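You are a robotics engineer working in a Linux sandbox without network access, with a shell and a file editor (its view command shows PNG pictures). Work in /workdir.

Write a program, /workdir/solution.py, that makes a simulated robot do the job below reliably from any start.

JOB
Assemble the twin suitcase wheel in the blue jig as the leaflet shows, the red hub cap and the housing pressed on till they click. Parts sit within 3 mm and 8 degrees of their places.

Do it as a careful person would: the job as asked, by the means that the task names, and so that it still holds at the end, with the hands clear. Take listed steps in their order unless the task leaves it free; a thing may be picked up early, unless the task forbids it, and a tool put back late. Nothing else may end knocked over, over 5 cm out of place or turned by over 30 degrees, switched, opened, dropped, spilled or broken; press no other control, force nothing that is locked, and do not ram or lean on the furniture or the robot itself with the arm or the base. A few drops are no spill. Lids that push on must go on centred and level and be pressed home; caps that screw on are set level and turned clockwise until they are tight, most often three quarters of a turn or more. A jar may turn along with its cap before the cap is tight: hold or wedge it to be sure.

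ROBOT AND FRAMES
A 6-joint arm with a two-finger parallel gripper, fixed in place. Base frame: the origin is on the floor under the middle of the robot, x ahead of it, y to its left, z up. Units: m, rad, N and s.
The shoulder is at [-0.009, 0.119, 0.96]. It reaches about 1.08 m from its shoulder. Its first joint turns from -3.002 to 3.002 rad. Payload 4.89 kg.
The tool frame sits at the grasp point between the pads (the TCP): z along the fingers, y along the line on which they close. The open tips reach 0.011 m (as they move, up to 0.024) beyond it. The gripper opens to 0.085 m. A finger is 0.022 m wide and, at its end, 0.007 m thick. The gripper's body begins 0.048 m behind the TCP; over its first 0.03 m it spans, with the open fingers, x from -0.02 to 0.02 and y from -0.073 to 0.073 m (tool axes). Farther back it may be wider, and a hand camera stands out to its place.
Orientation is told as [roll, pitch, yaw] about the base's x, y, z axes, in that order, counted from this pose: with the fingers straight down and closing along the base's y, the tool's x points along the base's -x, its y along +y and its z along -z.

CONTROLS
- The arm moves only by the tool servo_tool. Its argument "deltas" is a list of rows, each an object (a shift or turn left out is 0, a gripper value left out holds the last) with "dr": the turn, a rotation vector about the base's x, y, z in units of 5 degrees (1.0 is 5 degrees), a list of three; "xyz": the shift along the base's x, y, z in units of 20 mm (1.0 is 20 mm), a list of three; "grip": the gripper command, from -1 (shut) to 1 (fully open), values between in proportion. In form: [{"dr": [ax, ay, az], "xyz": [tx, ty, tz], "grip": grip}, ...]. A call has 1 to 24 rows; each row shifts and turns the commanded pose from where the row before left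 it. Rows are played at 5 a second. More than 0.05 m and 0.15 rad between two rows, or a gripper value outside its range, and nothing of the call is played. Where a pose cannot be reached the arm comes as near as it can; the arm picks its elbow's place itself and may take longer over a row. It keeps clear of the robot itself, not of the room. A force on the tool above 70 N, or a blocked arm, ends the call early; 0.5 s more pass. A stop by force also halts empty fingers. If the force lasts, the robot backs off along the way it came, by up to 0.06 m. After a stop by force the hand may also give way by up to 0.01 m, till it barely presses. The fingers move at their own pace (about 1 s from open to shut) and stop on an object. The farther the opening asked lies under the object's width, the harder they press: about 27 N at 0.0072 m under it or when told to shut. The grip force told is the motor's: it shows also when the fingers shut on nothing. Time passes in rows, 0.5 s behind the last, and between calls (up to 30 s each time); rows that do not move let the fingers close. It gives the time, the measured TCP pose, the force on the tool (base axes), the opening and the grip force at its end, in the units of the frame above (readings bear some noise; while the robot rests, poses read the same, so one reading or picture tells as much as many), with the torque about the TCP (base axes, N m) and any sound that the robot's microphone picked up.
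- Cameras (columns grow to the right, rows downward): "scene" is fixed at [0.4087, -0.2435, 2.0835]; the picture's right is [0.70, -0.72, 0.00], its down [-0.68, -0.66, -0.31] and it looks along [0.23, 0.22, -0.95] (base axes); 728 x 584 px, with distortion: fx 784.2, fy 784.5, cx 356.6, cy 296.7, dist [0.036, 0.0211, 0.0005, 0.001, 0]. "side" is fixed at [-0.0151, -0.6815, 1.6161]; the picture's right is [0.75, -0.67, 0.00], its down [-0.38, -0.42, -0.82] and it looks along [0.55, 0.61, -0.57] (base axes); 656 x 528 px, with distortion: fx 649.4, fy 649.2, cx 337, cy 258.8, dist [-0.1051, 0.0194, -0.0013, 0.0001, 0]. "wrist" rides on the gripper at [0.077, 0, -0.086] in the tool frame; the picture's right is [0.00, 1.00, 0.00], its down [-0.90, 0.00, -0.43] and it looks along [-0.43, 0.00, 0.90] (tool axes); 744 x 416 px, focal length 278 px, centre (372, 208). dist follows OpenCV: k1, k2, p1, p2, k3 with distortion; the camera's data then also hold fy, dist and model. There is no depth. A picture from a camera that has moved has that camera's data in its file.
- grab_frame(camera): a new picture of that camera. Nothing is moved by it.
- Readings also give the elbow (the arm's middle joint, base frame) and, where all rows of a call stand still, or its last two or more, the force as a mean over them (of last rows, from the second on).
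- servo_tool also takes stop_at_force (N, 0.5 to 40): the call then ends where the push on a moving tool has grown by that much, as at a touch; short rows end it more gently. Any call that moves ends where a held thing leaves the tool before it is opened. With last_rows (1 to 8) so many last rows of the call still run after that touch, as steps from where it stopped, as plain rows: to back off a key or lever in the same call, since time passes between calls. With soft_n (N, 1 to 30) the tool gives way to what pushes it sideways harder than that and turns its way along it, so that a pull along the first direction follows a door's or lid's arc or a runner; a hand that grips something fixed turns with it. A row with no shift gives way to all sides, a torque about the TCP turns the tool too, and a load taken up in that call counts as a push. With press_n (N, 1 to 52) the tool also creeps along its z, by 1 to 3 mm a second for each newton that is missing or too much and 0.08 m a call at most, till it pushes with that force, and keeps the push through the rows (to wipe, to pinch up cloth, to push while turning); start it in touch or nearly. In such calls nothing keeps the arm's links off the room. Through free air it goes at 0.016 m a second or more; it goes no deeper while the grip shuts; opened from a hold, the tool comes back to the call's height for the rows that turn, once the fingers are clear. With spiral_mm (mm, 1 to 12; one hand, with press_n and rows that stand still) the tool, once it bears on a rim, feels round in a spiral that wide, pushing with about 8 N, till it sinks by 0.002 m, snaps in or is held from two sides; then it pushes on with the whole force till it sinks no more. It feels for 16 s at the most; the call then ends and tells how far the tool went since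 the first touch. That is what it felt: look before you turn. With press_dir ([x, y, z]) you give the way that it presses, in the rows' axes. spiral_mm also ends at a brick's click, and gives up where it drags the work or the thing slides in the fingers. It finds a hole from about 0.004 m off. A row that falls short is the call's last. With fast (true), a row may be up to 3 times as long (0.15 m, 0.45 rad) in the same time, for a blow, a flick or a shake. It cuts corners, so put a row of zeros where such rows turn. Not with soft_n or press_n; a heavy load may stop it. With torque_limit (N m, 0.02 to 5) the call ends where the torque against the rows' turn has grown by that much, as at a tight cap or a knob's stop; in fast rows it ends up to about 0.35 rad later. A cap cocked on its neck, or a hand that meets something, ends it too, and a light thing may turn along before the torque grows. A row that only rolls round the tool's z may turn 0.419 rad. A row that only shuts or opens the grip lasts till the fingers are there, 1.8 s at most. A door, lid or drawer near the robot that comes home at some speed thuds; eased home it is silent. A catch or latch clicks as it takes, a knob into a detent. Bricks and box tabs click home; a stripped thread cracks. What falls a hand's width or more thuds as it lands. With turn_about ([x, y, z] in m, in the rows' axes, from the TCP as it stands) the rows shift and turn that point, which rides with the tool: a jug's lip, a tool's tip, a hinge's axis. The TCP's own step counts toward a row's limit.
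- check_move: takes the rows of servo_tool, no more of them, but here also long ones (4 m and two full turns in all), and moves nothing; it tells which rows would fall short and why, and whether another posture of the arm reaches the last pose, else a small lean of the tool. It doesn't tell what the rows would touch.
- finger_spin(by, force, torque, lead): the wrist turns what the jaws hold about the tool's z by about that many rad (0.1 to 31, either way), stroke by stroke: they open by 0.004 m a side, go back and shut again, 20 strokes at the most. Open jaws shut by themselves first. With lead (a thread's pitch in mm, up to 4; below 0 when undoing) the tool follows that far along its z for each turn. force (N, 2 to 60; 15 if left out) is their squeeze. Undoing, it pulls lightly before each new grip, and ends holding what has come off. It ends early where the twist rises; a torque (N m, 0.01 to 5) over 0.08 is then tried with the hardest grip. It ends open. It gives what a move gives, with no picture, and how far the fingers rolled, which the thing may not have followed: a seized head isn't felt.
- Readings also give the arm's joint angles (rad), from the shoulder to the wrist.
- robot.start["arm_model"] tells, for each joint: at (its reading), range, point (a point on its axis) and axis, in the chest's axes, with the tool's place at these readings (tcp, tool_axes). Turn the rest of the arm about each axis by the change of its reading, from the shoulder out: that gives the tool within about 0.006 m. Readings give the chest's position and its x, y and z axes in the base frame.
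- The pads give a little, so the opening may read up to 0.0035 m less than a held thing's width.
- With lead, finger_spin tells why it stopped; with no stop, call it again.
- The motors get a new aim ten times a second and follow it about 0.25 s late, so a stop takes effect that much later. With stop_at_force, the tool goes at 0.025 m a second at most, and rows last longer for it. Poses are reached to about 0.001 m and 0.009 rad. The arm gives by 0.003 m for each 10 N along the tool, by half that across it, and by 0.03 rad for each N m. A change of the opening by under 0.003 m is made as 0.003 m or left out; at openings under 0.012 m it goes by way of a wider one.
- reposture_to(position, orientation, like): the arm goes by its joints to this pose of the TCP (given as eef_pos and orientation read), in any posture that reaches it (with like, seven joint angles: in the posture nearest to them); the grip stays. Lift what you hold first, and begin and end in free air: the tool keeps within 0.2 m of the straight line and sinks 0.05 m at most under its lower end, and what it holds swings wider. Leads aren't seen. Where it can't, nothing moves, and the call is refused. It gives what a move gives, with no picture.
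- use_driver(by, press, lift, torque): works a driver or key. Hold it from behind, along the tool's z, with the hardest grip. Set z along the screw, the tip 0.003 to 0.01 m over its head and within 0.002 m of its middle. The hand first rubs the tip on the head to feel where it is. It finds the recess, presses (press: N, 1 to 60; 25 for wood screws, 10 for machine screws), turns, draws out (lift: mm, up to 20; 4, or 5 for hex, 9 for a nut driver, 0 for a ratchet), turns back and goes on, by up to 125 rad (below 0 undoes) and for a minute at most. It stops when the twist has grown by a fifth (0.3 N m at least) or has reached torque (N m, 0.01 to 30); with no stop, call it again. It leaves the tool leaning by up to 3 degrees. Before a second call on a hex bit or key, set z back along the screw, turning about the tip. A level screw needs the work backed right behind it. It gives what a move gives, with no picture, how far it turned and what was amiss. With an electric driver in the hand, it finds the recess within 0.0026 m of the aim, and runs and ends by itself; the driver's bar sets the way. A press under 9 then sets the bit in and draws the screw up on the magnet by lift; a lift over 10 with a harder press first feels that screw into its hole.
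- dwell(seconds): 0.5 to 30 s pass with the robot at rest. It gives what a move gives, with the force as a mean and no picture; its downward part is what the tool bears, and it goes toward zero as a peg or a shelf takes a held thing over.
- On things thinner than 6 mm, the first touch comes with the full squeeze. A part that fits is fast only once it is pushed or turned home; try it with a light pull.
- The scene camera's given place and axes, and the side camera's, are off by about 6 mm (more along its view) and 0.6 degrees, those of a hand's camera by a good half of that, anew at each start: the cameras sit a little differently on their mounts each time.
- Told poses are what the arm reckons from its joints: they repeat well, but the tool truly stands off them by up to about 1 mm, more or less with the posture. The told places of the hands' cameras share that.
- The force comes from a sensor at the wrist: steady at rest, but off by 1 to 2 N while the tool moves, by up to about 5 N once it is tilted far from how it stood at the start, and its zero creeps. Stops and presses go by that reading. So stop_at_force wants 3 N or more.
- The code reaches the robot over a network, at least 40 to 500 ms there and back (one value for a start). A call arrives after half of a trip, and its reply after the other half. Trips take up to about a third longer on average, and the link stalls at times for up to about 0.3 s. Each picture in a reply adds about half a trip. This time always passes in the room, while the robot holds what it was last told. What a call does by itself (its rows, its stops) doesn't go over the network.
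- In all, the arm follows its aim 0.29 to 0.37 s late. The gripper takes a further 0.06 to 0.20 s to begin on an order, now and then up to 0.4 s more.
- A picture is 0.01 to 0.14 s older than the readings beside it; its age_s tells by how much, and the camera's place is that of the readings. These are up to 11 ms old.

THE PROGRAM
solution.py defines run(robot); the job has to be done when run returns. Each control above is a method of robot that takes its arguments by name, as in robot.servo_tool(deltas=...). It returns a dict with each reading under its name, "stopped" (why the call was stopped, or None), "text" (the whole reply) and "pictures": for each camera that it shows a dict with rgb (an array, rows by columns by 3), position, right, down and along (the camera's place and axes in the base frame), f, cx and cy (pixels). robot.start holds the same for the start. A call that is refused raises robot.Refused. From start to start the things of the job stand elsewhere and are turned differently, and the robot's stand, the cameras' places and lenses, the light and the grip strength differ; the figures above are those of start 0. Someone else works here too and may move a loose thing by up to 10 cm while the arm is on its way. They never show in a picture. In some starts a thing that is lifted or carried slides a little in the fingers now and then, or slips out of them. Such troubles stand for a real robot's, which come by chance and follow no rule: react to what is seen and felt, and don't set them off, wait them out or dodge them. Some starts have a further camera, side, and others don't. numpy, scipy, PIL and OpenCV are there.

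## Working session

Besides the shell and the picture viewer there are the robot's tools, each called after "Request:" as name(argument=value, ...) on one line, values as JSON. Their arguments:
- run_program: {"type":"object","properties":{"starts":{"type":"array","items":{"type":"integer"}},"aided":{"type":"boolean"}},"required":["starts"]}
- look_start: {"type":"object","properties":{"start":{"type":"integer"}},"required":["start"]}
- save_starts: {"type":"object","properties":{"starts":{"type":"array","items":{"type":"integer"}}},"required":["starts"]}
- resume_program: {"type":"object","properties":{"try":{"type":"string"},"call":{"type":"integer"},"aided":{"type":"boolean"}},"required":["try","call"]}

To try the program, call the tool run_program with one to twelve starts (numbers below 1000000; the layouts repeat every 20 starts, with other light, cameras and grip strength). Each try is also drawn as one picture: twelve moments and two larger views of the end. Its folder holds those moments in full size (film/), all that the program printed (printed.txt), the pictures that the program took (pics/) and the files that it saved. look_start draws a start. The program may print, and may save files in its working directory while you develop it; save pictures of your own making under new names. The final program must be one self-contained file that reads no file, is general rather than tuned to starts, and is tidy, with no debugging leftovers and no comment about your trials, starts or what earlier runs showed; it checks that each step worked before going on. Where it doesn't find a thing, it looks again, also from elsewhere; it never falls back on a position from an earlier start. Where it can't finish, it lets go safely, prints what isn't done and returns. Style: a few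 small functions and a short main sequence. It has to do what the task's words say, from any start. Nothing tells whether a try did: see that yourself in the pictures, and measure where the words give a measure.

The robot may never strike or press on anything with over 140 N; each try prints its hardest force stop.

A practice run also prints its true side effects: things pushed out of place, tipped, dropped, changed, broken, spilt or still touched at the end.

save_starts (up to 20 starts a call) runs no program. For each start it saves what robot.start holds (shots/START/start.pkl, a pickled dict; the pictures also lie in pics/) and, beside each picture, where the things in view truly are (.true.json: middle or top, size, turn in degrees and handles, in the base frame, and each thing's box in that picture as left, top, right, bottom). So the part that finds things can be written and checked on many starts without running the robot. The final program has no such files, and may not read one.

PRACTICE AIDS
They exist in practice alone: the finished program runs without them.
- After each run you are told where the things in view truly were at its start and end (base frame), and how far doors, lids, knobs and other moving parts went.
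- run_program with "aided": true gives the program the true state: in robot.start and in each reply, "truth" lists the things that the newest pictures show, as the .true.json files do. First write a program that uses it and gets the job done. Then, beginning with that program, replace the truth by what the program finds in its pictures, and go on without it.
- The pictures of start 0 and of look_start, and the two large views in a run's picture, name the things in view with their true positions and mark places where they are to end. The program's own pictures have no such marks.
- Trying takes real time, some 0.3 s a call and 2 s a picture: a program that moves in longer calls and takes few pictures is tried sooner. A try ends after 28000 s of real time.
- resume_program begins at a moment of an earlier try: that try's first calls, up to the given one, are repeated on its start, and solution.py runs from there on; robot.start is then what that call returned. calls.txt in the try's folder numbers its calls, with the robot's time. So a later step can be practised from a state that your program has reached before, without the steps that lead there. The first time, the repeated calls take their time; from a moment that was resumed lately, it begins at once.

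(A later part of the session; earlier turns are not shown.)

```bash
cd /workdir && ls dev runs | tail -80 && cat dev/robot.py
```

```text
t_pinr.py
t_plan.py
t_rank.py
t_seat.py
t_six.py
t_slides.py
vision.py
vision_v2.py
vision_v3.py

runs:
002_start8
003_start14
004_start4
005_start0
006_start3
007_start3
008_start20
008_start21
008_start22
008_start23
008_start24
008_start25
008_start26
008_start27
008_start28
008_start29
009_start30
009_start31
009_start32
009_start33
009_start34
009_start35
009_start36
009_start37
009_start38
009_start39
010_start41
011_start42
011_start43
011_start44
011_start45
012_start41
012_start43
013_start60
013_start61
013_start62
013_start63
013_start65
013_start67
013_start69
013_start73
013_start75
013_start76
014_start100
014_start101
015_start102
015_start103
016_start104
016_start105
016_start106
016_start107
016_start108
016_start109
017_start110
017_start111
017_start112
017_start113
017_start114
017_start115
018_start103
019_start106
020_start116
020_start117
020_start118
020_start119
021_start120
021_start121
021_start122
021_start136


# ---------------------------------------------------------------- the arm

class Trouble(Exception):
    """Something that keeps a step from being done."""


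class Missing(Trouble):
    """A thing that is nowhere to be seen."""


def upright(tool):
    """The tool's pose with most of its lean taken out."""
    yaw, pitch, roll = angles_of(tool)
    return pose(tool[:3, 3], yaw, np.clip(pitch, -26, 26), roll) @ DOWN


class Arm:
    """The robot, with the pose it was last sent to and whether it has heard a snap."""

    def __init__(self, robot):
        self.robot, self.reading, self.snapped = robot, robot.start, False
        self.aim = self.tool

    @property
    def tool(self):
        T = pose(np.array(self.reading['eef_pos']) * 1000)
        T[:3, :3] = Rotation.from_euler('xyz', self.reading['orientation']).as_matrix()
        return T @ DOWN

    @property
    def width(self):
        return self.reading['gripper_width'] * 1000

    def ask(self, control, **arguments):
        try:
            reply = getattr(self.robot, control)(**arguments)
        except self.robot.Refused as refusal:
            raise Trouble(f'a call was refused: {refusal}')
        heard = [line for line in reply['text'].splitlines() if line.startswith('heard')]
        self.snapped |= any('snap' in line or 'click' in line for line in heard)
        return reply

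    def servo(self, rows, **options):
        self.reading = self.ask('servo_tool', deltas=rows, **options)
        return self.reading['stopped']

    def move(self, goal, step=30, touch=None):
        """Go straight to a pose, or only till the tool meets the force touch. Returns whether it met that."""
        start, angles = self.aim[:3, 3], angles_of(self.aim)
        shift, turn = goal[:3, 3] - start, angles_of(goal) - angles
        count = int(max(norm(shift) / step, abs(turn).sum() / 8)) + 1
        way = [pose(start + shift * t, *(angles + turn * t)) @ DOWN for t in np.linspace(0, 1, count + 1)]
        rows = [{'xyz': ((b - a)[:3, 3] / 20).tolist(), 'dr': (turn_of(b @ inv(a)) / 5).tolist()}
                for a, b in zip(way, way[1:])]
        for first in range(0, count, 24):
            if stopped := self.servo(rows[first:first + 24], **({'stop_at_force': touch} if touch else {})):
                self.aim = self.tool
                if touch and 'force' in stopped:
                    return True
                raise Trouble(stopped)
        self.aim = goal.copy()
        if not touch:
            # The rows are relative, so in free air the reckoned aim is drawn toward the readings.
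            self.aim[:3, 3] += 0.6 * (self.tool - goal)[:3, 3]
            self.aim[:3, :3] = nudge(np.r_[0, 0, 0, 0.3 * turn_of(self.tool @ inv(goal))])[:3, :3] @ goal[:3, :3]
        return False

    def settle(self, goal):
        for _ in range(4):
            self.move(goal)
            if norm((self.tool - goal)[:3, 3]) < 0.6:
                break

    def rise(self, z):
        if z > self.aim[2, 3] + 1:
            self.move(pose((0, 0, z - self.aim[2, 3])) @ self.aim, 15)

    def travel(self, goal, z):
        """Go up to height z, across with the hand nearly upright, and down to the goal."""
        self.rise(z)
        above = pose((0, 0, max(0, z - goal[2, 3]))) @ goal
        for leg, step in ((upright(self.aim), 30), (upright(above), 30), (above, 30), (goal, 15)):
            if norm((leg - self.aim)[:3, 3]) > 2 or norm(turn_of(leg @ inv(self.aim))) > 2:
                self.move(leg, step)

    def grip(self, width):
        self.servo([{'grip': float(np.clip(width / 42.5 - 1, -1, 1))}])

    def press(self, way, forces, most):
        """Push harder and harder till a snap is heard or the tool has gone that far, then back off."""
        start = self.tool
        for force in forces:
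            self.servo([{}] * 8, press_n=force, press_dir=way.tolist())
            if self.snapped or (self.tool - start)[:3, 3] @ way > most:
                break
        self.aim = self.tool
        self.move(pose(-(8 + 0.3 * force) * way) @ self.aim, 4)
        self.aim = self.tool

    def picture(self):
        self.reading = self.ask('dwell', seconds=0.5)
        return self.ask('grab_frame', camera='wrist')['pictures']['wrist']


# ---------------------------------------------------------------- finding things

class Bench:
    """What is known of the table: the jig, the steps done, the latest overviews, and what is held."""

    def __init__(self, arm):
        self.arm, self.table, self.mount = arm, None, np.eye(4)
        self.jig, self.fixed, self.overviews = pose((720, 60, 740)), [], {}
        self.load, self.misses = None, []

    @property
    def z(self):
        return self.jig[2, 3]

    def look(self):
        picture = self.arm.picture()
        if self.table is None:
            self.table = table_tint(picture['rgb'])
        return View(picture, self.arm.tool, self.arm.width, self.table, self.mount, self.fixed)

    def look_from(self, tool):
        """Take a picture from a pose, with the fingers opened out of the way."""
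        self.arm.rise(self.z + 105)
        if self.arm.width < 80:
            self.arm.grip(85)
        self.arm.travel(tool, max(tool[2, 3], self.z + 105))
        return self.look()

    def look_at(self, point, yaw, pitch, distance):
        tool = pose(yaw=yaw, pitch=pitch) @ DOWN
        sight = np.array((77, 0, -87)) + distance * np.array((-0.43, 0, 0.903))
        return self.look_from(pose(point - apply(tool, sight)) @ tool)

    def look_down(self, point, yaw=0, height=105):
        return self.look_from(pose((*point[:2], self.z + height), yaw) @ DOWN)

    def overview(self, offset):
        if offset not in self.overviews:
            self.overviews[offset] = self.look_down(self.jig[:2, 3] + offset, height=290)
        return self.overviews[offset]

    def within_reach(self, point):
        return 300 < norm(point[:2]) < 980 and (point[:2] - self.jig[:2, 3] < (230, 420)).all()

    def meets(self, points, margin):
        return any(shape.meets(apply(inv(T), points), margin) for shape, T in self.fixed)

    def unclear(self, points, grounds, views=()):
        """The share of the points that aren't seen to be in free air, with bare ground behind them."""
        views = (*views, *self.overviews.values())
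        return 1 - np.any([view.shows(ground, points) for view in views for ground in grounds], axis=0).mean()


NEAR_VIEWS = [(-130, 120), (70, 120), (70, -170), (-130, -170)]
FAR_VIEWS = [(-250, -30), (-130, -380), (30, -380), (0, -30), (0, 300), (-130, 330)]


def candidates(bench, thing):
    """Places where a thing may be, best first; when they run out, it looks again and farther afield."""
    for offsets, rests, least, most in ((NEAR_VIEWS, thing.rests[:1], 0.6, 2), (NEAR_VIEWS, thing.rests, 0.4, 4),
                                        (FAR_VIEWS, thing.rests, 0.3, 6)):
        tried = []
        for seen in best_first([seen for offset in offsets
                                for seen in sightings(bench.overview(offset), thing, rests, bench.z)]):
            new = all(norm(seen.place - other) > 30 for other in tried)
            if seen.score > least and len(tried) < most and new and bench.within_reach(seen.place):
                tried.append(seen.place)
                yield seen.place
        if least == 0.6:
            bench.overviews.clear()


def find_jig(bench):
    """Locate the jig, and use it to measure how the wrist camera sits on its mount."""
    for place in candidates(bench, JIG):
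        views = [bench.look_at(place + (0, 0, 11), 0, 0, 220)]
        found = sightings(views[0], JIG, JIG.rests, bench.z, place)
        if not found or found[0].score < 0.55:
            continue
        views += [bench.look_at(found[0].place + (0, 0, 11), yaw, pitch, 170)
                  for yaw, pitch in ((90, 0), (60, -25), (0, -25), (-60, -25), (-90, 0))]
        jig = fit(views, JIG.shape, found[0].pose, found[0].pose, (10, 10, 10, 0.05, 0.05, 5),
                  (12, 10, 8, 5, 3, 2, 1.5, 1.5), (4, 4, 4, 0.4, 0.4, 0.4))
        if jig.quality > 0.45:
            bench.jig, bench.mount = jig.pose, jig.mount
            bench.fixed.append((JIG.shape, jig.pose))
            for view in bench.overviews.values():
                view.camera = view.camera @ jig.mount
                view.blockers += bench.fixed
            return
    raise Missing('the jig was not found')


def measure(bench, views, thing, near):
    """The pose of a loose thing that close views bear out best, or None if it isn't there."""
    best, most = None, 0
    for rest, trust, found in fits_near(views, thing, bench.z, near):
        colour = np.mean([view.shows(rest.colour, apply(found.pose, rest.spots)) for view in views])
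        evidence = trust * found.evidence * np.sqrt(colour)
        sunk = bench.z - lowest(found.pose, thing.shape.corners)
        cores = apply(found.pose, [solid.mean(0) for solid in thing.shape.solids])
        if evidence > most and found.quality * (1 + colour) > 0.82 and sunk < 4 and not bench.meets(cores, -2):
            best, most = pose((0, 0, max(0, sunk))) @ found.pose, evidence
    return best


def locate(bench, thing, hints):
    """Find a loose part and measure it from close by. Returns its pose and those views."""
    for place in chain(hints, candidates(bench, thing)):
        views = [bench.look_down(place - (40, 0, 0), yaw) for yaw in (80, 0, -80)]
        if (T := measure(bench, views, thing, place)) is not None:
            return T, views
    raise Missing(f'the {thing.name} was not found')


# ---------------------------------------------------------------- choosing a grasp

@dataclass
class Grasp:
    thing: Thing
    width: float
    tool: np.ndarray            # where the tool takes the part
    held: np.ndarray            # the part's pose in the tool's frame
    final: bool                 # whether it can be put on in this grasp
    cost: float = 0


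def way_down(grasp):
    """The best way to lay a held part down: its cost, and the tool's pose over a spot of the table."""
    thing, best = grasp.thing, (np.inf, None)
    hand = np.vstack([hand_points(grasp.width), hand_points(grasp.width + 14)])
    for rest, turn in product(thing.rests, thing.turns(180)):
        wanted = angles_of(rest.tilt @ turn @ inv(grasp.held))[1:]
        pitch, roll = np.clip(wanted, (-22, -15), (70, 15))
        askew = norm(wanted - (pitch, roll))
        cost = 1 + rest.regrips + askew / 60 + abs(pitch) / 300
        if askew < rest.slack and cost < best[0]:
            tool = pose(pitch=pitch, roll=roll) @ DOWN
            part = apply(tool @ grasp.held, thing.shape.corners)
            if lowest(tool, hand) > part[:, 2].min() + 0.8:
                best = cost, pose((*-part[:, :2].mean(0), -part[:, 2].min())) @ tool
    return best


def final_grasps(thing, T):
    grip = thing.grips[0]
    hold = grip.frame @ DOWN @ pose((grip.aside, 0, grip.depth - reach(grip.width)))
    return [Grasp(thing, grip.width, T @ turn @ hold, inv(hold), True) for turn in thing.turns(15)]


def other_grasps(thing, T):
    """Grasps that only serve to lay a part down better."""
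    for turn, grip in product(thing.turns(30), thing.grips):
        frame = T @ turn @ grip.frame @ DOWN
        yaw, _, roll = angles_of(frame)
        for pitch, aside, depth in product((-20, -10, 0, 15), (0, -3, 3, -6, 6, 8), range(5, -1, -1)):
            if abs(roll) < 26:
                tool = pose(frame[:3, 3], yaw, pitch, roll) @ DOWN @ pose((aside, 0, depth - reach(grip.width)))
                yield Grasp(thing, grip.width, tool, inv(tool) @ T @ turn, False,
                            abs(aside) / 40 + (5 - depth) ** 2 / 50)


def grasp_cost(bench, grasp, views):
    """How far from the seat a grasp leaves the part, and how awkward and cramped it is."""
    shape, (yaw, pitch, roll) = grasp.thing.shape, angles_of(grasp.tool)
    floor = lowest(grasp.tool @ grasp.held, shape.corners)
    hand = apply(grasp.tool, hand_points(grasp.width + 14))
    if (abs(yaw) > 140 or not -24 < pitch < 30 or abs(roll) > 26
            or lowest(grasp.tool, hand_points(grasp.width)) < floor + 0.8
            or shape.meets(apply(inv(grasp.held), hand_points(grasp.width + 4)), 0.5)):
        return np.inf
    cost = grasp.cost + abs(yaw) / 400 + abs(roll) / 50 + (0 if grasp.final else way_down(grasp)[0])
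    if cost == np.inf or bench.meets(hand, 1):
        return np.inf
    missed = sum(abs(apply(inv(miss), hand) - hand_points(grasp.width + 14)).max() < 70 for miss in bench.misses)
    return cost + 4 * bench.unclear(hand, ('wood', 'blue'), views) + 0.7 * missed


def plan_grasp(bench, thing, T, views):
    def cheapest(grasps):
        return min(((grasp_cost(bench, grasp, views), grasp) for grasp in grasps), key=lambda pair: pair[0])

    cost, grasp = cheapest(final_grasps(thing, T))
    if cost > 1:
        cost, grasp = cheapest([grasp, *other_grasps(thing, T)])
    if cost == np.inf:
        raise Trouble(f'the {thing.name} lies where the fingers cannot take it')
    return grasp


# ---------------------------------------------------------------- handling a part

def holding(bench):
    return bench.load is not None and abs(bench.arm.width - bench.load.width) < 3


def pick(bench, grasp):
    arm, part = bench.arm, grasp.tool @ grasp.held
    before = grasp.tool @ pose((0, 0, -55))
    arm.travel(pose((0, 0, 30)) @ before, bench.z + 105)
    arm.grip(grasp.width + 14)
    arm.settle(before)
    bench.load = grasp
    missed_here = any(norm((miss - grasp.tool)[:3, 3]) < 20 for miss in bench.misses)
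    if missed_here or fit([bench.look()], grasp.thing.shape, part, part, (1, 1, 1, 0, 0, 0), (3, 2, 1.5)).quality > 0.3:
        arm.move(grasp.tool, 5, touch=6)
    if norm((arm.tool - grasp.tool)[:3, 3]) < 3:
        arm.grip(0)
    if not holding(bench):
        bench.misses.append(grasp.tool)
        raise Trouble(f'the {grasp.thing.name} has moved or was missed')
    for view in bench.overviews.values():
        view.blockers.append((grasp.thing.shape, part))
    centred = grasp.held[1, 3]
    grasp.held = inv(arm.tool) @ part
    grasp.held[1, 3] = centred


def lift(bench):
    """Raise the held part clear of everything. Returns the tool's height."""
    z = bench.z + 95 + apply(bench.load.held, bench.load.thing.shape.corners)[:, 2].max()
    bench.arm.move(pose((0, 0, 15)) @ bench.arm.aim, 5)
    bench.arm.rise(z)
    return z


def in_hand(bench):
    """Look how the part sits in the fingers, as it may have slid down or swung between them."""
    load, view = bench.load, bench.look()
    if not holding(bench):
        raise Trouble(f'the {load.thing.name} slipped out')
    shape, guess, pads = load.thing.shape, view.tool @ load.held, view.tool @ pose((0, 0, reach(load.width) - 4))
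    firm = fit([view], shape, guess, pads, (0.2, 0.7, 0.15, 0.1, 0.1, 1), (4, 3, 2, 1.5))
    slid = max((fit([view], shape, pads @ pose((0, 0, down), pitch=swing) @ inv(pads) @ guess, pads,
                    (0.2, 0.7, 3, 0.1, 5, 1), (8, 5, 3, 2, 1.5))
                for down in range(0, 25, 4) for swing in (0, -15, 15)), key=lambda found: found.quality)
    sunk = (inv(pads) @ slid.pose @ inv(guess) @ pads)[2, 3]
    has_slid = slid.quality > max(0.45, firm.quality + (0 if abs(sunk) > 1.5 else 0.25))
    load.held = inv(view.tool) @ (slid if has_slid else firm).pose
    if has_slid and sunk > 8:
        raise Trouble(f'the {load.thing.name} has slid too far in the fingers')
    return load.held


def release(bench):
    bench.arm.grip(bench.load.width + 14)
    bench.load = None


def bare_spots(bench, down):
    """Places to lay the held part down in the tool pose down, the roomiest first and well apart."""
    hand = apply(pose((0, 0, -12)) @ down, hand_points(bench.load.width + 24))
    hand, patch = hand[hand[:, 2] < 80].clip((-np.inf, -np.inf, 0)), turned([(r, 0) for r in (15, 35, 55)])

    def cost(spot):
        return (3 * bench.unclear(apply(spot, hand), ['table']) + bench.unclear(apply(spot, patch), ['table'])
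                + bench.meets(apply(spot, hand), 15) + norm((spot @ down - bench.arm.tool)[:3]) / 5000)

    spots = sorted((pose(apply(bench.jig, (x, y, 0)), yaw) for x in range(-190, -39, 25)
                    for y in range(-225, 226, 25) for yaw in (-90, -65, -40, 40)), key=cost)
    while spots:
        yield spots[0]
        spots = [spot for spot in spots if norm((spot - spots[0])[:3, 3]) > 60]


def lay_down(bench):
    """Put the held part down on a bare stretch of the table, feeling for it. Returns where."""
    arm, down = bench.arm, way_down(bench.load)[1]
    if down is None:
        down = pose((0, 0, -lowest(DOWN @ bench.load.held, bench.load.thing.shape.corners))) @ DOWN
    for spot in islice(bare_spots(bench, down), 3):
        z = lift(bench)
        arm.travel(pose((0, 0, z - (spot @ down)[2, 3])) @ spot @ down, z)
        if not arm.move(pose((0, 0, 10)) @ spot @ down, 10, touch=5):
            arm.move(pose((0, 0, -2)) @ spot @ down, 2, touch=4)
            break
    release(bench)
    arm.move(arm.aim @ pose((0, 0, -25)), 8)
    return spot[:3, 3]


def fetch(bench, thing):
    """Take a part as it has to be held, laying it down anew as often as that needs."""
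    hints = []
    for _ in range(5):
        pick(bench, plan_grasp(bench, thing, *locate(bench, thing, hints)))
        if bench.load.final:
            return
        hints = [lay_down(bench)]
    raise Trouble(f'the {thing.name} could not be turned the right way up')


def let_go(bench):
    """Empty the hand without dropping anything, and take it clear."""
    if holding(bench):
        lay_down(bench)
    elif bench.load:
        release(bench)
    bench.arm.rise(bench.z + 150)


# ---------------------------------------------------------------- the assembly

@dataclass
class Step:
    thing: Thing
    place: tuple                # the part's seat in the jig
    direction: tuple            # the way in which it goes on
    depth: float                # how far it goes on
    clicks: bool = False

    def seat(self, jig):
        return jig @ pose(self.place), jig[:3, :3] @ self.direction


DOWNWARD, ALONG_STEM = (0, 0, -1), (0, 1, 0)
STEPS = [Step(PIN, (0, 0, 16), DOWNWARD, 5),
         Step(WHEEL, (0, 0, 28.5), DOWNWARD, 46),
         Step(FORK, (0, 0, 41), DOWNWARD, 33),
         Step(WHEEL, (0, 0, 53.5), DOWNWARD, 21),
         Step(CAP, (0, 0, 61.5), DOWNWARD, 7, clicks=True),
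         Step(BEARING, (11, -42, 41), ALONG_STEM, 27),
         Step(HOUSING, (11, -47, 41), ALONG_STEM, 17, clicks=True)]


def put_on(bench, step):
    """Carry the held part to its seat and slide it on; where it meets a rim, try a little aside."""
    arm, (seat, way) = bench.arm, step.seat(bench.jig)
    entry = pose(-(step.depth + 6) * way) @ seat
    arm.travel(pose((0, 0, 25)) @ entry @ inv(bench.load.held), lift(bench))
    arm.move(entry @ inv(in_hand(bench)), 8)
    for a, b in ((0, 0), (0, 0), (1.5, 0), (-1.5, 0), (0, 1.5), (0, -1.5)):
        aside, held = pose((a, 0, 0) + b * np.cross(way, (1, 0, 0))), in_hand(bench)
        arm.settle(aside @ entry @ inv(held))
        arm.move(aside @ pose(3 * way) @ seat @ inv(held), 2, touch=6)
        if (seat - arm.tool @ held)[:3, 3] @ way < min(0.55 * step.depth, 6):
            return release(bench)
        arm.move(entry @ inv(held), 4)
    raise Trouble(f'the {step.thing.name} would not go on')


def press_home(bench, step):
    """Push on the part's back with the shut fingers till it clicks."""
    arm, (seat, way) = bench.arm, step.seat(bench.jig)
    if step.thing is CAP:
        touch = seat @ pose((0, 0, 11), yaw=-90) @ DOWN @ pose((0, 0, -reach(0)))
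    else:
        touch = seat @ pose((0, -31.5, -2), yaw=-90, pitch=10) @ DOWN @ pose((-11, 0, -reach(0)))
    before = pose(-10 * way) @ touch
    arm.rise(bench.z + 110)
    arm.grip(0)
    arm.travel(before, bench.z + 110)
    arm.settle(before)
    arm.move(pose(4 * way) @ touch, 2, touch=4)
    arm.press(way, (15, 27, 38, 50), 12)
    if not arm.snapped:
        raise Trouble(f'the {step.thing.name} did not click')


def is_on(bench, step):
    """Whether the part is seen on its seat, from one side or another."""
    (seat, way), thing = step.seat(bench.jig), step.thing
    rest = next(rest for rest in thing.rests if rest.slack)
    for yaw in (0, -70, 70):
        view = bench.look_at(apply(bench.jig, (0, -20, 40)), yaw, -15, 180)
        view.blockers = [(shape, T) for shape, T in view.blockers if not np.allclose(T, seat)]
        for short in (0, min(0.4 * step.depth, 5)):
            found = fit([view], thing.shape, pose(-short * way) @ seat, seat, 1 + 3 * abs(np.r_[step.direction, 0, 0, 0]))
            if (found.quality > 0.52 and view.shows(rest.colour, apply(found.pose, rest.spots)).mean() > 0.3
                    and (found.pose - seat)[:3, 3] @ way < 3):
                return True
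    return False


def check(bench, step):
    if not is_on(bench, step):
        raise Trouble(f'the {step.thing.name} is not on its seat')


def do_step(bench, step, again):
    if not (again and is_on(bench, step)):
        bench.arm.snapped = False
        fetch(bench, step.thing)
        put_on(bench, step)
        check(bench, step)
    if step.clicks and not bench.arm.snapped:
        press_home(bench, step)
        check(bench, step)
    bench.fixed.append((step.thing.shape, step.seat(bench.jig)[0]))


def steps_done(bench):
    return max(0, len(bench.fixed) - 1)


def assemble(bench):
    """Do the steps in their order; after a mishap, see what still sits and go on from there."""
    again, mishaps = False, 0
    while steps_done(bench) < len(STEPS):
        try:
            while again and steps_done(bench) and not is_on(bench, STEPS[steps_done(bench) - 1]):
                bench.fixed.pop()
            do_step(bench, STEPS[steps_done(bench)], again)
            again = False
        except Trouble as trouble:
            again, mishaps = True, mishaps + 1
            if isinstance(trouble, Missing) or mishaps > 12:
                raise
            print('Trying again:', trouble)
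            let_go(bench)
            bench.overviews.clear()


def run(robot):
    bench = Bench(Arm(robot))
    try:
        find_jig(bench)
        assemble(bench)
        print('Done: all parts are on, and the hub cap and the housing clicked.')
    except Trouble as trouble:
        print(f'Not done: {trouble}. Still to put on:',
              ', '.join(step.thing.name for step in STEPS[steps_done(bench):]))
    with suppress(Trouble):
        let_go(bench)
```

```bash
cd /workdir && cat dev/vision.py; cat dev/build.sh
```

```text
"""Assemble the twin suitcase wheel in the blue jig, guided by the wrist camera.

Lengths are in mm, angles in degrees, and poses are 4x4 matrices. Things are located by
matching edge models of them to the pictures, both on the table and in the fingers.
"""
from contextlib import suppress
from dataclasses import dataclass
from functools import cache
from itertools import chain, islice, product

import cv2
import numpy as np
from numpy.lib.stride_tricks import sliding_window_view
from numpy.linalg import inv, norm
from scipy.spatial import ConvexHull, cKDTree
from scipy.spatial.transform import Rotation


# ---------------------------------------------------------------- poses

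DOWN = np.diag([-1.0, 1.0, -1.0, 1.0])  # the tool's axes with the fingers straight down


def pose(xyz=(0, 0, 0), yaw=0, pitch=0, roll=0):
    T = np.eye(4)
    T[:3, :3] = Rotation.from_euler('ZXY', [yaw, roll, pitch], degrees=True).as_matrix()
    T[:3, 3] = xyz
    return T


def apply(T, points):
    return np.asarray(points) @ T[:3, :3].T + T[:3, 3]


def nudge(x):
    """The pose made of the shift x[:3] and the rotation vector x[3:]."""
    T = pose(x[:3])
    T[:3, :3] = Rotation.from_rotvec(x[3:], degrees=True).as_matrix()
    return T


def turn_of(T):
    return Rotation.from_matrix(T[:3, :3]).as_rotvec(degrees=True)


def angles_of(tool):
    """Yaw, pitch and roll of a tool pose; the pitch is its lean about the line on which it closes."""
    R = tool @ DOWN
    return np.degrees([np.arctan2(-R[0, 1], R[1, 1]), np.arctan2(-R[2, 0], R[2, 2]),
                       np.arctan2(R[2, 1], np.hypot(R[0, 1], R[1, 1]))])


def lowest(T, points):
    return apply(T, points)[:, 2].min()


# ---------------------------------------------------------------- edge models

def ring(radius, height, axis=2, at=(0, 0)):
    a = np.arange(32) * np.pi / 16
    return np.insert(np.c_[np.cos(a), np.sin(a)] * radius + at, axis, height, axis=1)


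def turned(profile, axis=2, at=(0, 0)):
    return np.vstack([ring(radius, height, axis, at) for radius, height in profile])


def prism(outline, ends, axis=2):
    return np.vstack([np.insert(np.array(outline, float), axis, end, axis=1) for end in ends])


def box(xs, ys, zs):
    return np.array([(x, y, z) for x in xs for y in ys for z in zs], float)


class Shape:
    """A union of convex solids, with circles (points, normal) marked on its faces."""

    def __init__(self, solids, circles=()):
        self.solids, self.corners, self.planes, edges = solids, np.vstack(solids), [], []
        for points in solids:
            hull = ConvexHull(points)
            self.planes.append(np.unique(hull.equations.round(4), axis=0))
            for i, neighbours in enumerate(hull.neighbors):
                for j in neighbours[neighbours > i]:
                    n1, n2 = hull.equations[[i, j], :3]
                    if n1 @ n2 < 0.9999:
                        a, b = points[np.intersect1d(hull.simplices[i], hull.simplices[j])]
                        edges.append((a, b, n1, n2, n1 @ n2 < 0.93))
        for points, normal in circles:
            edges += [(a, b, normal, normal, True) for a, b in zip(points, np.roll(points, 1, 0))]
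        rows = []
        for a, b, *faces in edges:
            count = np.ceil(norm(b - a) / 1.5)
            for t in np.arange(0.5, count) / count:
                rows.append((a + t * (b - a), (b - a) / norm(b - a), *faces))
        self.points, self.tangents, self.face1, self.face2, self.sharp = map(np.array, zip(*rows))

    def meets(self, points, margin):
        return any((points @ planes[:, :3].T + planes[:, 3]).max(1).min() < margin for planes in self.planes)

    def hides(self, points, eye):
        hidden = np.zeros(len(points), bool)
        for planes in self.planes:
            slope = (eye - points) @ planes[:, :3].T + 1e-9
            t = -(points @ planes[:, :3].T + planes[:, 3] + 0.08) / slope
            hidden |= np.where(slope < 0, t, 0).max(1) < np.where(slope > 0, t, 1).min(1)
        return hidden

    def outline(self, eye):
        """Indices of the edge points that are silhouettes or creases as seen from eye."""
        front1, front2 = (((eye - self.points) * n).sum(1) > 0 for n in (self.face1, self.face2))
        return np.flatnonzero((front1 != front2) | (self.sharp & front1))


def reach(width):
    """How far the fingertips stand beyond the TCP at this opening."""
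    return np.sqrt(57.5 ** 2 - (width / 2 - 5.5) ** 2) - 33


def finger_shape(width):
    """The fingers as they block the camera's view."""
    tip, inner = reach(width), width / 2
    pad = box((-12, 12), (inner - 0.5, inner + 8), (tip - 40, tip + 0.5))
    links = np.vstack([box((-9, 9), (inner + 6, inner + 14), [tip - 6]),
                       box((-20, 20), (inner + 2, inner + 32), [tip - 40]),
                       box((-20, 20), (0, 75), [-70])])
    return Shape([solid * (1, side, 1) for solid in (pad, links) for side in (-1, 1)])


@cache
def hand_points(width):
    """Points on the fingers, the palm, the camera and the wrist, in the tool's frame."""
    tip, inner = reach(width), width / 2
    finger = np.vstack([box((-11, -4, 4, 11), (inner, inner + 7), (tip, tip - 8, tip - 18)),
                        box((-20, 20), [inner + 30], (tip - 40, -55))])
    return np.vstack([finger, finger * (1, -1, 1), box((-20, 0, 20), (-10, 10), [-48]),
                      box((60, 80, 100), (-30, 0, 30), (-70, -100)),
                      turned([(42, -80), (42, -115), (45, -150), (55, -240)])[::4]])


# ---------------------------------------------------------------- the jig and the parts

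FULL, HALF, ROUND = range(-180, 180, 10), range(-90, 90, 10), range(1)


@dataclass
class Rest:
    """A way for a thing to lie."""
    tilt: np.ndarray
    yaws: range                 # the turns about the vertical that look different
    colour: str
    spots: np.ndarray           # points of the thing that show that colour
    raised: float = 0           # the height of what it lies on
    slack: float = 0            # how far askew it may be let go to come to lie so
    regrips: int = 0            # how often it has to be laid down anew from there


@dataclass
class Grip:
    """A way to take a thing. The pads close along the y axis of its frame."""
    frame: np.ndarray
    width: float
    depth: float = 4            # how far the fingertips pass the frame's origin
    aside: float = 0


@dataclass
class Thing:
    name: str
    shape: Shape
    rests: list                 # the first is how it is laid out for the job
    grips: list = ()            # the first is the one for putting it on
    axis: int = None            # the axis about which it is round
    flip: np.ndarray = None     # a half turn that leaves it looking the same
    decoy: 'Thing' = None       # a larger thing that is easily taken for it

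    def turns(self, step):
        """Turns that leave it looking the same."""
        spins = [np.eye(4)] if self.axis is None else [nudge(a * np.eye(6)[3 + self.axis]) for a in range(0, 360, step)]
        return spins + [self.flip @ spin for spin in spins if self.flip is not None]


JIG = Thing('jig', Shape(
    [box((-39.6, 39.6), (-57.5, 61.6), (0.9, 9.2)),
     turned([(18.75, 9.2), (18.75, 20.9)]),
     turned([(4.76, 9.2), (4.76, 54.1)], at=(0, 30.7))]
    + [turned([(4.3, 9.2), (4.3, 12.2)], at=(x, y)) for x in (-30.4, 30.4) for y in (-47.8, 51.9)]
    + [prism([(11, 9.2), (11 + s * 18.8, 9.2), (11 + s * 18.8, 33.3), (11 + s * 15, 33.3), (11, 18.4)],
             (-36.3, -28.5), axis=1) for s in (-1, 1)],
    [(ring(11.5, 20.9), (0, 0, 1))]),
    [Rest(pose(), range(-180, 180, 5), 'blue', box((-33, -15, 15, 33), (-38, -15, 15, 42), [9]), 0.9)])

WHEEL = Thing(
    'wheel', Shape([turned([(20, -6), (24.5, -5), (24.5, 5), (20, 6)])],
                   [(ring(r, s * h), (0, 0, s)) for r, h in ((20, 6.05), (9.5, 6.5), (4.25, 6.5)) for s in (-1, 1)]),
    [Rest(pose(), ROUND, 'light', ring(14, 3), 0.5, slack=35),
     Rest(pose(roll=30), FULL, 'light', ring(14, 3)),
     Rest(pose(roll=60), FULL, 'light', ring(14, 3)),
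     Rest(pose(roll=90), HALF, 'dark', box(range(-12, 13, 4), [21], (-2, 2)))],
    [Grip(pose(yaw=-90), 49.5, 4.5)], axis=2)

PIN = Thing(
    'axle pin', Shape([turned([(11, 0), (11, 6)]), turned([(3.75, 6), (3.75, 49), (2.5, 52)])]),
    [Rest(pose(), ROUND, 'light', ring(7.5, 6), slack=15),
     Rest(pose(roll=-99.2), FULL, 'light',
          np.vstack([box((-5, 0, 5), [-8], [3]), box([0], [-3], range(10, 50, 4))]), slack=20, regrips=1)],
    [Grip(pose((0, 0, z), -90), width, 8) for z, width in ((36, 8), (24, 8), (3, 22))], axis=2, decoy=WHEEL)

CAP = Thing(
    'hub cap', Shape([turned([(10.75, 0), (10.75, 8.3), (10.5, 9.1), (10, 9.8), (9.2, 10.4), (8, 10.8)])],
                     [(ring(4.2, 0), (0, 0, -1))]),
    [Rest(pose(), ROUND, 'red', ring(7, 5), slack=30),
     Rest(pose(roll=90), FULL, 'red', ring(7, 5), slack=8, regrips=1),
     Rest(pose(roll=180), ROUND, 'red', ring(7, 5), slack=30, regrips=2)],
    [Grip(pose((0, 0, 5), -90), 21.5, 3)], axis=2)

FORK_SPOTS = np.vstack([ring(8, 0), ring(9, 0, at=(8, -20)), ring(12, -33, 1, (11, 0))])
FORK = Thing(
    'fork', Shape([turned([(11, -5.5), (11, 5.5)]),
                   prism([(-9.9, -2), (9.9, -2), (25.2, -29.5), (-3.2, -29.5)], (-5.4, 5.4)),
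                   turned([(16, -29.4), (16, -37)], 1, (11, 0)),
                   turned([(5, -37), (5, -60.3), (3.3, -64)], 1, (11, 0))],
                  [(ring(4.2, s * 5.5), (0, 0, s)) for s in (-1, 1)]),
    [Rest(pose(), FULL, 'dark', FORK_SPOTS, 12),
     Rest(pose(pitch=-20, roll=-5), FULL, 'dark', FORK_SPOTS, slack=40),
     Rest(pose(pitch=-90, roll=10), FULL, 'dark', FORK_SPOTS, slack=8, regrips=1),
     Rest(pose(pitch=-160, roll=-5), FULL, 'dark', FORK_SPOTS, slack=40, regrips=2)]
    + [Rest(pose(pitch=pitch, roll=roll), FULL, 'dark', FORK_SPOTS)
       for pitch, roll in ((-55, 5), (-125, 5), (35, -20), (90, -25), (145, -20))],
    [Grip(pose((11, -33.2, 0), -90, roll=roll), 32, 4, -2.8) for roll in range(0, 360, 30)]
    + [Grip(pose((11, -33.2, z), yaw), 7.6) for z in (-12, 12) for yaw in (0, 180)])

BEARING = Thing(
    'thrust bearing', Shape([turned([(r, a), (r, b)], 1) for r, a, b in ((16.5, -5, -2.35), (16.2, -2.35, 2.35), (16.5, 2.35, 5))],
                            [(ring(6.25, s * 5, 1), (0, s, 0)) for s in (-1, 1)]),
    [Rest(pose(), HALF, 'glint', box(range(-9, 10, 3), (-3, 3), [15]), 6),
     Rest(pose(), HALF, 'light', box(range(-9, 10, 3), (-3.7, 3.7), [15]), slack=4),
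     Rest(pose(roll=-90), ROUND, 'light', ring(11, -5, 1), slack=30, regrips=1)],
    [Grip(pose(yaw=-90), 33, 5, -5)], axis=1, flip=pose(yaw=180))

HOUSING_SPOTS = box((-17, 0, 17), (-4, -15, -27), (-16, 16))
HOUSING = Thing(
    'housing', Shape([prism([(-19.1, 0), (19.1, 0), (22.8, -27), (-22.8, -27)], (-19.4, 19.4)),
                      box((-29, 29), (-31, -27), (-20, 20))],
                     [(ring(5.5, 0, 1), (0, 1, 0))]),
    [Rest(pose(), FULL, 'dark', HOUSING_SPOTS, slack=20),
     Rest(pose(roll=-90), HALF, 'dark', HOUSING_SPOTS, slack=20, regrips=1),
     Rest(pose(roll=90), HALF, 'dark', HOUSING_SPOTS, slack=20, regrips=1),
     Rest(pose(pitch=90, roll=-20), FULL, 'dark', HOUSING_SPOTS, slack=10, regrips=1)],
    [Grip(pose((0, -14, 0), -90), 45, 8), Grip(pose((0, -29, 0), -90), 58, 8),
     Grip(pose((0, -14, 0), roll=90), 39)]
    + [Grip(pose((0, -15.5, 0), yaw), 31) for yaw in (0, 180)],
    flip=pose(pitch=180))


# ---------------------------------------------------------------- pictures

def tints(rgb):
    """Brightness, redness and blueness, as logarithms."""
    r, g, b = np.log(cv2.GaussianBlur(rgb.astype(np.float32), (0, 0), 0.8) + 6).transpose(2, 0, 1)
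    return np.dstack([g, r - g, b - g])


def table_tint(rgb):
    tint = tints(rgb)
    return np.median(tint[(tint[..., 1] > 0.04) & (tint[..., 2] < -0.1)], axis=0)


def colour_masks(rgb, table):
    bright, red, blue = (tints(rgb) - table).transpose(2, 0, 1)
    around = tints(cv2.medianBlur(rgb, 51)) - table
    on_board = (around[..., 0] < -0.2) & (abs(around[..., 1]) < 0.1) & (around[..., 2] > 0.07)
    grey = (abs(red + 0.19) < 0.08) & (abs(blue - 0.3) < 0.13)
    masks = {'light': grey & (bright > -0.45), 'dark': grey & (bright < -0.3),
             'glint': on_board & (bright > around[..., 0] + 0.25),
             'red': red > 0.45, 'blue': (blue > 0.5) & (red < -0.25),
             'wood': (abs(red) < 0.09) & (abs(blue - 0.07) < 0.2),
             'table': (abs(red) < 0.06) & (abs(blue) < 0.1) & (bright > -0.3)}
    return {name: mask.astype(np.float32) for name, mask in masks.items()}


def edge_maps(image):
    """How clearly an edge runs across each of eight directions, from 0 to 1."""
    gx, gy = (cv2.Sobel(image, cv2.CV_32F, *d) / 8 for d in ((1, 0), (0, 1)))
    across = np.array([norm(gx * np.cos(a) + gy * np.sin(a), axis=2) for a in np.arange(8) * np.pi / 8])
    clear = np.maximum(across - np.roll(across, 4, axis=0), 0)
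    return np.array([cv2.dilate(c / (c + 0.15), np.ones((2, 2))) for c in clear.astype(np.float32)])


class View:
    """A wrist picture, with the fingers and other known things as (shape, pose) blockers."""

    def __init__(self, picture, tool, width, table, mount, blockers=()):
        self.rgb, self.tool = picture['rgb'], tool
        self.focal, self.centre = picture['f'], np.array([picture['cx'], picture['cy']])
        self.camera = pose(np.array(picture['position']) * 1000)
        self.camera[:3, :3] = np.c_[picture['right'], picture['down'], picture['along']]
        self.camera = self.camera @ mount
        self.blockers = [(finger_shape(width), tool), *blockers]
        self.image = cv2.GaussianBlur(np.sqrt(self.rgb.astype(np.float32) + 4), (0, 0), 0.7)
        self.masks = colour_masks(self.rgb, table)

    def project(self, points):
        q = apply(inv(self.camera), points)
        return self.centre + self.focal * q[:, :2] / np.maximum(q[:, 2:], 1)

    def index(self, pixels):
        return np.clip(pixels, 0, 2 * self.centre - 1).round().astype(int)

    def shows(self, colour, points):
        """At which of these points the picture has that colour."""
        pixels = self.project(points)
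        u, v = self.index(pixels).T
        return (self.masks[colour][v, u] > 0) & (abs(pixels - self.centre) < self.centre).all(1)

    def on_level(self, pixel, z):
        ray = self.camera[:3, :3] @ np.append((pixel - self.centre) / self.focal, 1)
        return self.camera[:3, 3] + ray * (z - self.camera[2, 3]) / ray[2]

    def covered(self, things):
        """The pixels taken up by some (shape, pose) pairs."""
        mask = np.zeros(self.rgb.shape[:2], np.float32)
        for shape, T in things:
            for solid in shape.solids:
                cv2.fillConvexPoly(mask, cv2.convexHull(self.project(apply(T, solid)).astype(np.int32)), 1)
        return cv2.dilate(mask, np.ones((5, 5)))

    def edges(self, shape, T, rough=False):
        """The edge points of a shape that this view shows, their pixels and their normals."""
        eye = self.camera[:3, 3]
        i = shape.outline(apply(inv(T), eye))
        i, blockers = (i[::len(i) // 120 + 1], self.blockers[:1]) if rough else (i, self.blockers)
        for other, place in [(shape, T), *blockers]:
            i = i[~other.hides(apply(inv(place) @ T, shape.points[i]), apply(inv(place), eye))]
        pixels = self.project(apply(T, shape.points[i]))
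        along = self.project(apply(T, shape.points[i] + 0.1 * shape.tangents[i])) - pixels
        normals = along[:, ::-1] * (1, -1) / norm(along, axis=1, keepdims=True)
        inside = (abs(pixels - self.centre) < self.centre - 4).all(1)
        return shape.points[i][inside], pixels[inside], normals[inside]

    def match(self, shape, T, span):
        """Pair the shape's edge points with picture edges up to span pixels away."""
        points, pixels, normals = self.edges(shape, T)
        if not len(points):
            return points, pixels, normals, np.zeros(0)
        steps, profile = np.arange(-span - 1, span + 1.01, 0.25), 0
        for side in (-1, 0, 1):
            q = (pixels + side * normals[:, ::-1] * (1, -1))[:, None] + steps[:, None] * normals[:, None]
            profile += cv2.remap(self.image, q.astype(np.float32), None, cv2.INTER_CUBIC,
                                 borderMode=cv2.BORDER_REPLICATE) / 3
        slope, steps = norm(profile[:, 4:] - profile[:, :-4], axis=2), steps[3:-3]
        peaks = slope[:, 1:-1] * (slope[:, 1:-1] >= np.maximum(slope[:, :-2], slope[:, 2:]))
        best = (np.sqrt(peaks) * np.exp(-0.5 * (steps / span) ** 2)).argmax(1)
        weights = np.clip(peaks[np.arange(len(best)), best] / 0.6 - 0.2, 0, 1)
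        return points, pixels + steps[best, None] * normals, normals, weights


@dataclass
class Fit:
    pose: np.ndarray
    mount: np.ndarray           # the correction of the cameras, if one was asked for
    quality: float              # the share of the shape's edges that the pictures bear out
    evidence: float             # grows with that share and with their number


def fit(views, shape, guess, frame, freedom, spans=(5, 3, 2, 1.5), mount_freedom=()):
    """Refine a pose by the shifts and turns of frame, each held back by its freedom."""
    stiffness = 1 / (np.r_[freedom, mount_freedom] + 1e-4) ** 2
    cameras, x = [view.camera for view in views], np.zeros(len(stiffness))

    def state(x):
        mount = nudge(x[6:]) if len(x) > 6 else np.eye(4)
        for view, camera in zip(views, cameras):
            view.camera = camera @ mount
        return frame @ nudge(x[:6]) @ inv(frame) @ guess, mount

    def errors(x):
        T = state(x)[0]
        return np.concatenate([((view.project(apply(T, points)) - pixels) * normals).sum(1)
                               for view, (points, pixels, normals, _) in zip(views, matches)])

    for span in spans:
        T = state(x)[0]
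        matches = [view.match(shape, T, span) for view in views]
        weights, error = np.concatenate([match[3] for match in matches]), errors(x)
        slopes = np.array([(errors(x + 1e-4 * e) - error) / 1e-4 for e in np.eye(len(x))])
        for _ in range(4):
            weighted = slopes * weights / (1 + (3 * error / span) ** 2)
            x -= np.linalg.solve(weighted @ slopes.T + np.diag(stiffness), weighted @ error + stiffness * x)
            error = errors(x)
    quality = (weights * (abs(error) < 0.8)).sum() / max(len(error), 30)
    return Fit(*state(x), quality, quality ** 4 * len(error))


def colour_peaks(view, paint, ground, level, radius):
    """Places on a level where a colour gathers in a patch, with bare ground round it."""
    size = radius * view.focal / (view.camera[2, 3] - level)
    crowded = (cv2.blur(ground, (int(2.5 * size),) * 2) < 0.25).astype(np.uint8)
    bulky = cv2.dilate(crowded, np.ones((int(1.8 * size),) * 2))
    gathered = cv2.GaussianBlur(paint * (1 - bulky), (0, 0), size / 3)
    for _ in range(12):
        _, height, _, pixel = cv2.minMaxLoc(gathered)
        if height < 0.05:
            break
        cv2.circle(gathered, pixel, int(0.8 * size), 0, -1)
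        yield view.on_level(pixel, level)


def lying(shape, rest):
    """The pose of a thing at rest, in a frame on the table under its spots."""
    x, y, _ = apply(rest.tilt, rest.spots).mean(0)
    return pose((-x, -y, rest.raised - lowest(rest.tilt, shape.corners))) @ rest.tilt


def surroundings(shape, T):
    """Points on the table just outside a thing."""
    grid = box(range(-80, 81, 5), range(-80, 81, 5), [0])
    gap = cKDTree(apply(T, shape.points)[:, :2]).query(grid[:, :2])[0]
    return grid[(gap > 5) & (gap < 10)]


@dataclass
class Sighting:
    score: float
    rest: Rest
    pose: np.ndarray

    @property
    def place(self):
        return apply(self.pose, self.rest.spots).mean(0)


def best_first(found):
    return sorted(found, key=lambda sighting: -sighting.score)


def sightings(view, thing, rests, table_z, near=None):
    """Likely poses of a thing in a view, judged by its edges, colour and surroundings."""
    shape, decoy, known = thing.shape, thing.decoy, list(view.blockers)
    if decoy:
        known += [(decoy.shape, seen.pose) for seen in sightings(view, decoy, decoy.rests[:1], table_z)
                  if seen.score > 0.7]
    free = 1 - view.covered(pair for pair in known if pair[0] is not JIG.shape)
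    ground = np.maximum(view.masks['wood'], 0.7 * view.covered(known))
    edges, pad, found = edge_maps(view.image), 60, []
    for rest in rests:
        paint, at_rest = view.masks[rest.colour] * free, lying(shape, rest)
        maps = np.pad(np.concatenate([edges, [paint, ground]]), ((0, 0), (pad, pad), (pad, pad)))
        level = table_z + apply(at_rest, rest.spots)[:, 2].mean()
        around = surroundings(shape, at_rest)
        radius = norm(around, axis=1).max()
        for peak in colour_peaks(view, paint, ground, level, radius):
            if near is not None and norm(peak[:2] - near[:2]) > 50:
                continue
            half = min(int(max(8, 0.45 * radius) * view.focal / norm(peak - view.camera[:3, 3])), pad)
            windows = sliding_window_view(maps, (2 * half + 1,) * 2, axis=(1, 2))

            def mean_of(layer, pixels):
                u, v = (view.index(pixels) + pad - half).T
                return windows[layer, v, u].mean(0)

            tries = []
            for yaw in rest.yaws:
                foot = pose((*peak[:2], table_z), yaw)
                T = foot @ at_rest
                colour = mean_of(8, view.project(apply(T, rest.spots)))
                if colour.max() < 0.4:
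                    continue
                _, pixels, normals = view.edges(shape, T, rough=True)
                if len(pixels) < 25:
                    continue
                halo = apply(foot, around)
                halo = halo[~shape.hides(apply(inv(T), halo), apply(inv(T), view.camera[:3, 3]))]
                bare = np.minimum(1, mean_of(9, view.project(halo)) / 0.85)
                layers = np.round(np.arctan2(normals[:, 1], normals[:, 0]) * 8 / np.pi).astype(int) % 8
                score = mean_of(layers, pixels) * np.sqrt(colour) * bare
                shift = np.array(np.unravel_index(score.argmax(), score.shape))[::-1] - half
                moved = view.on_level(view.project([peak])[0] + shift, level) - peak
                tries.append(Sighting(score.max(), rest, pose(moved) @ T))
            found += best_first(tries)[:1]
    return best_first(found)


def fits_near(views, thing, table_z, near):
    """Fits of a thing to close views, both lying at rest and in any pose at any height."""
    for view in views:
        for seen in sightings(view, thing, thing.rests, table_z, near)[:4]:
            freedom = (10, 10, 0.5, 0, 0, 0 if seen.rest.yaws == ROUND else 10)
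            yield seen.rest, 1.25, fit(views, thing.shape, seen.pose, pose(seen.place), freedom, (8, 5, 3, 2, 1.5))
            for raised in (0, 12, 30):
                frame = seen.pose.copy()
                frame[:3, 3] = view.on_level(view.project([seen.place])[0], seen.place[2] + raised)
                freedom = [10, 10, 10] + [15 * (axis != thing.axis) for axis in range(3)]
                yield seen.rest, 1, fit(views, thing.shape, pose(frame[:3, 3] - seen.place) @ seen.pose, frame,
                                        freedom, (10, 8, 6, 5, 4, 3, 3, 2, 2, 1.5))
cd /workdir; if [ "$1" = final ]; then cat dev/vision.py dev/robot.py > solution.py; else cat dev/vision.py dev/robot.py dev/debug.py "$@" > solution.py; fi; python -c "import solution"
```

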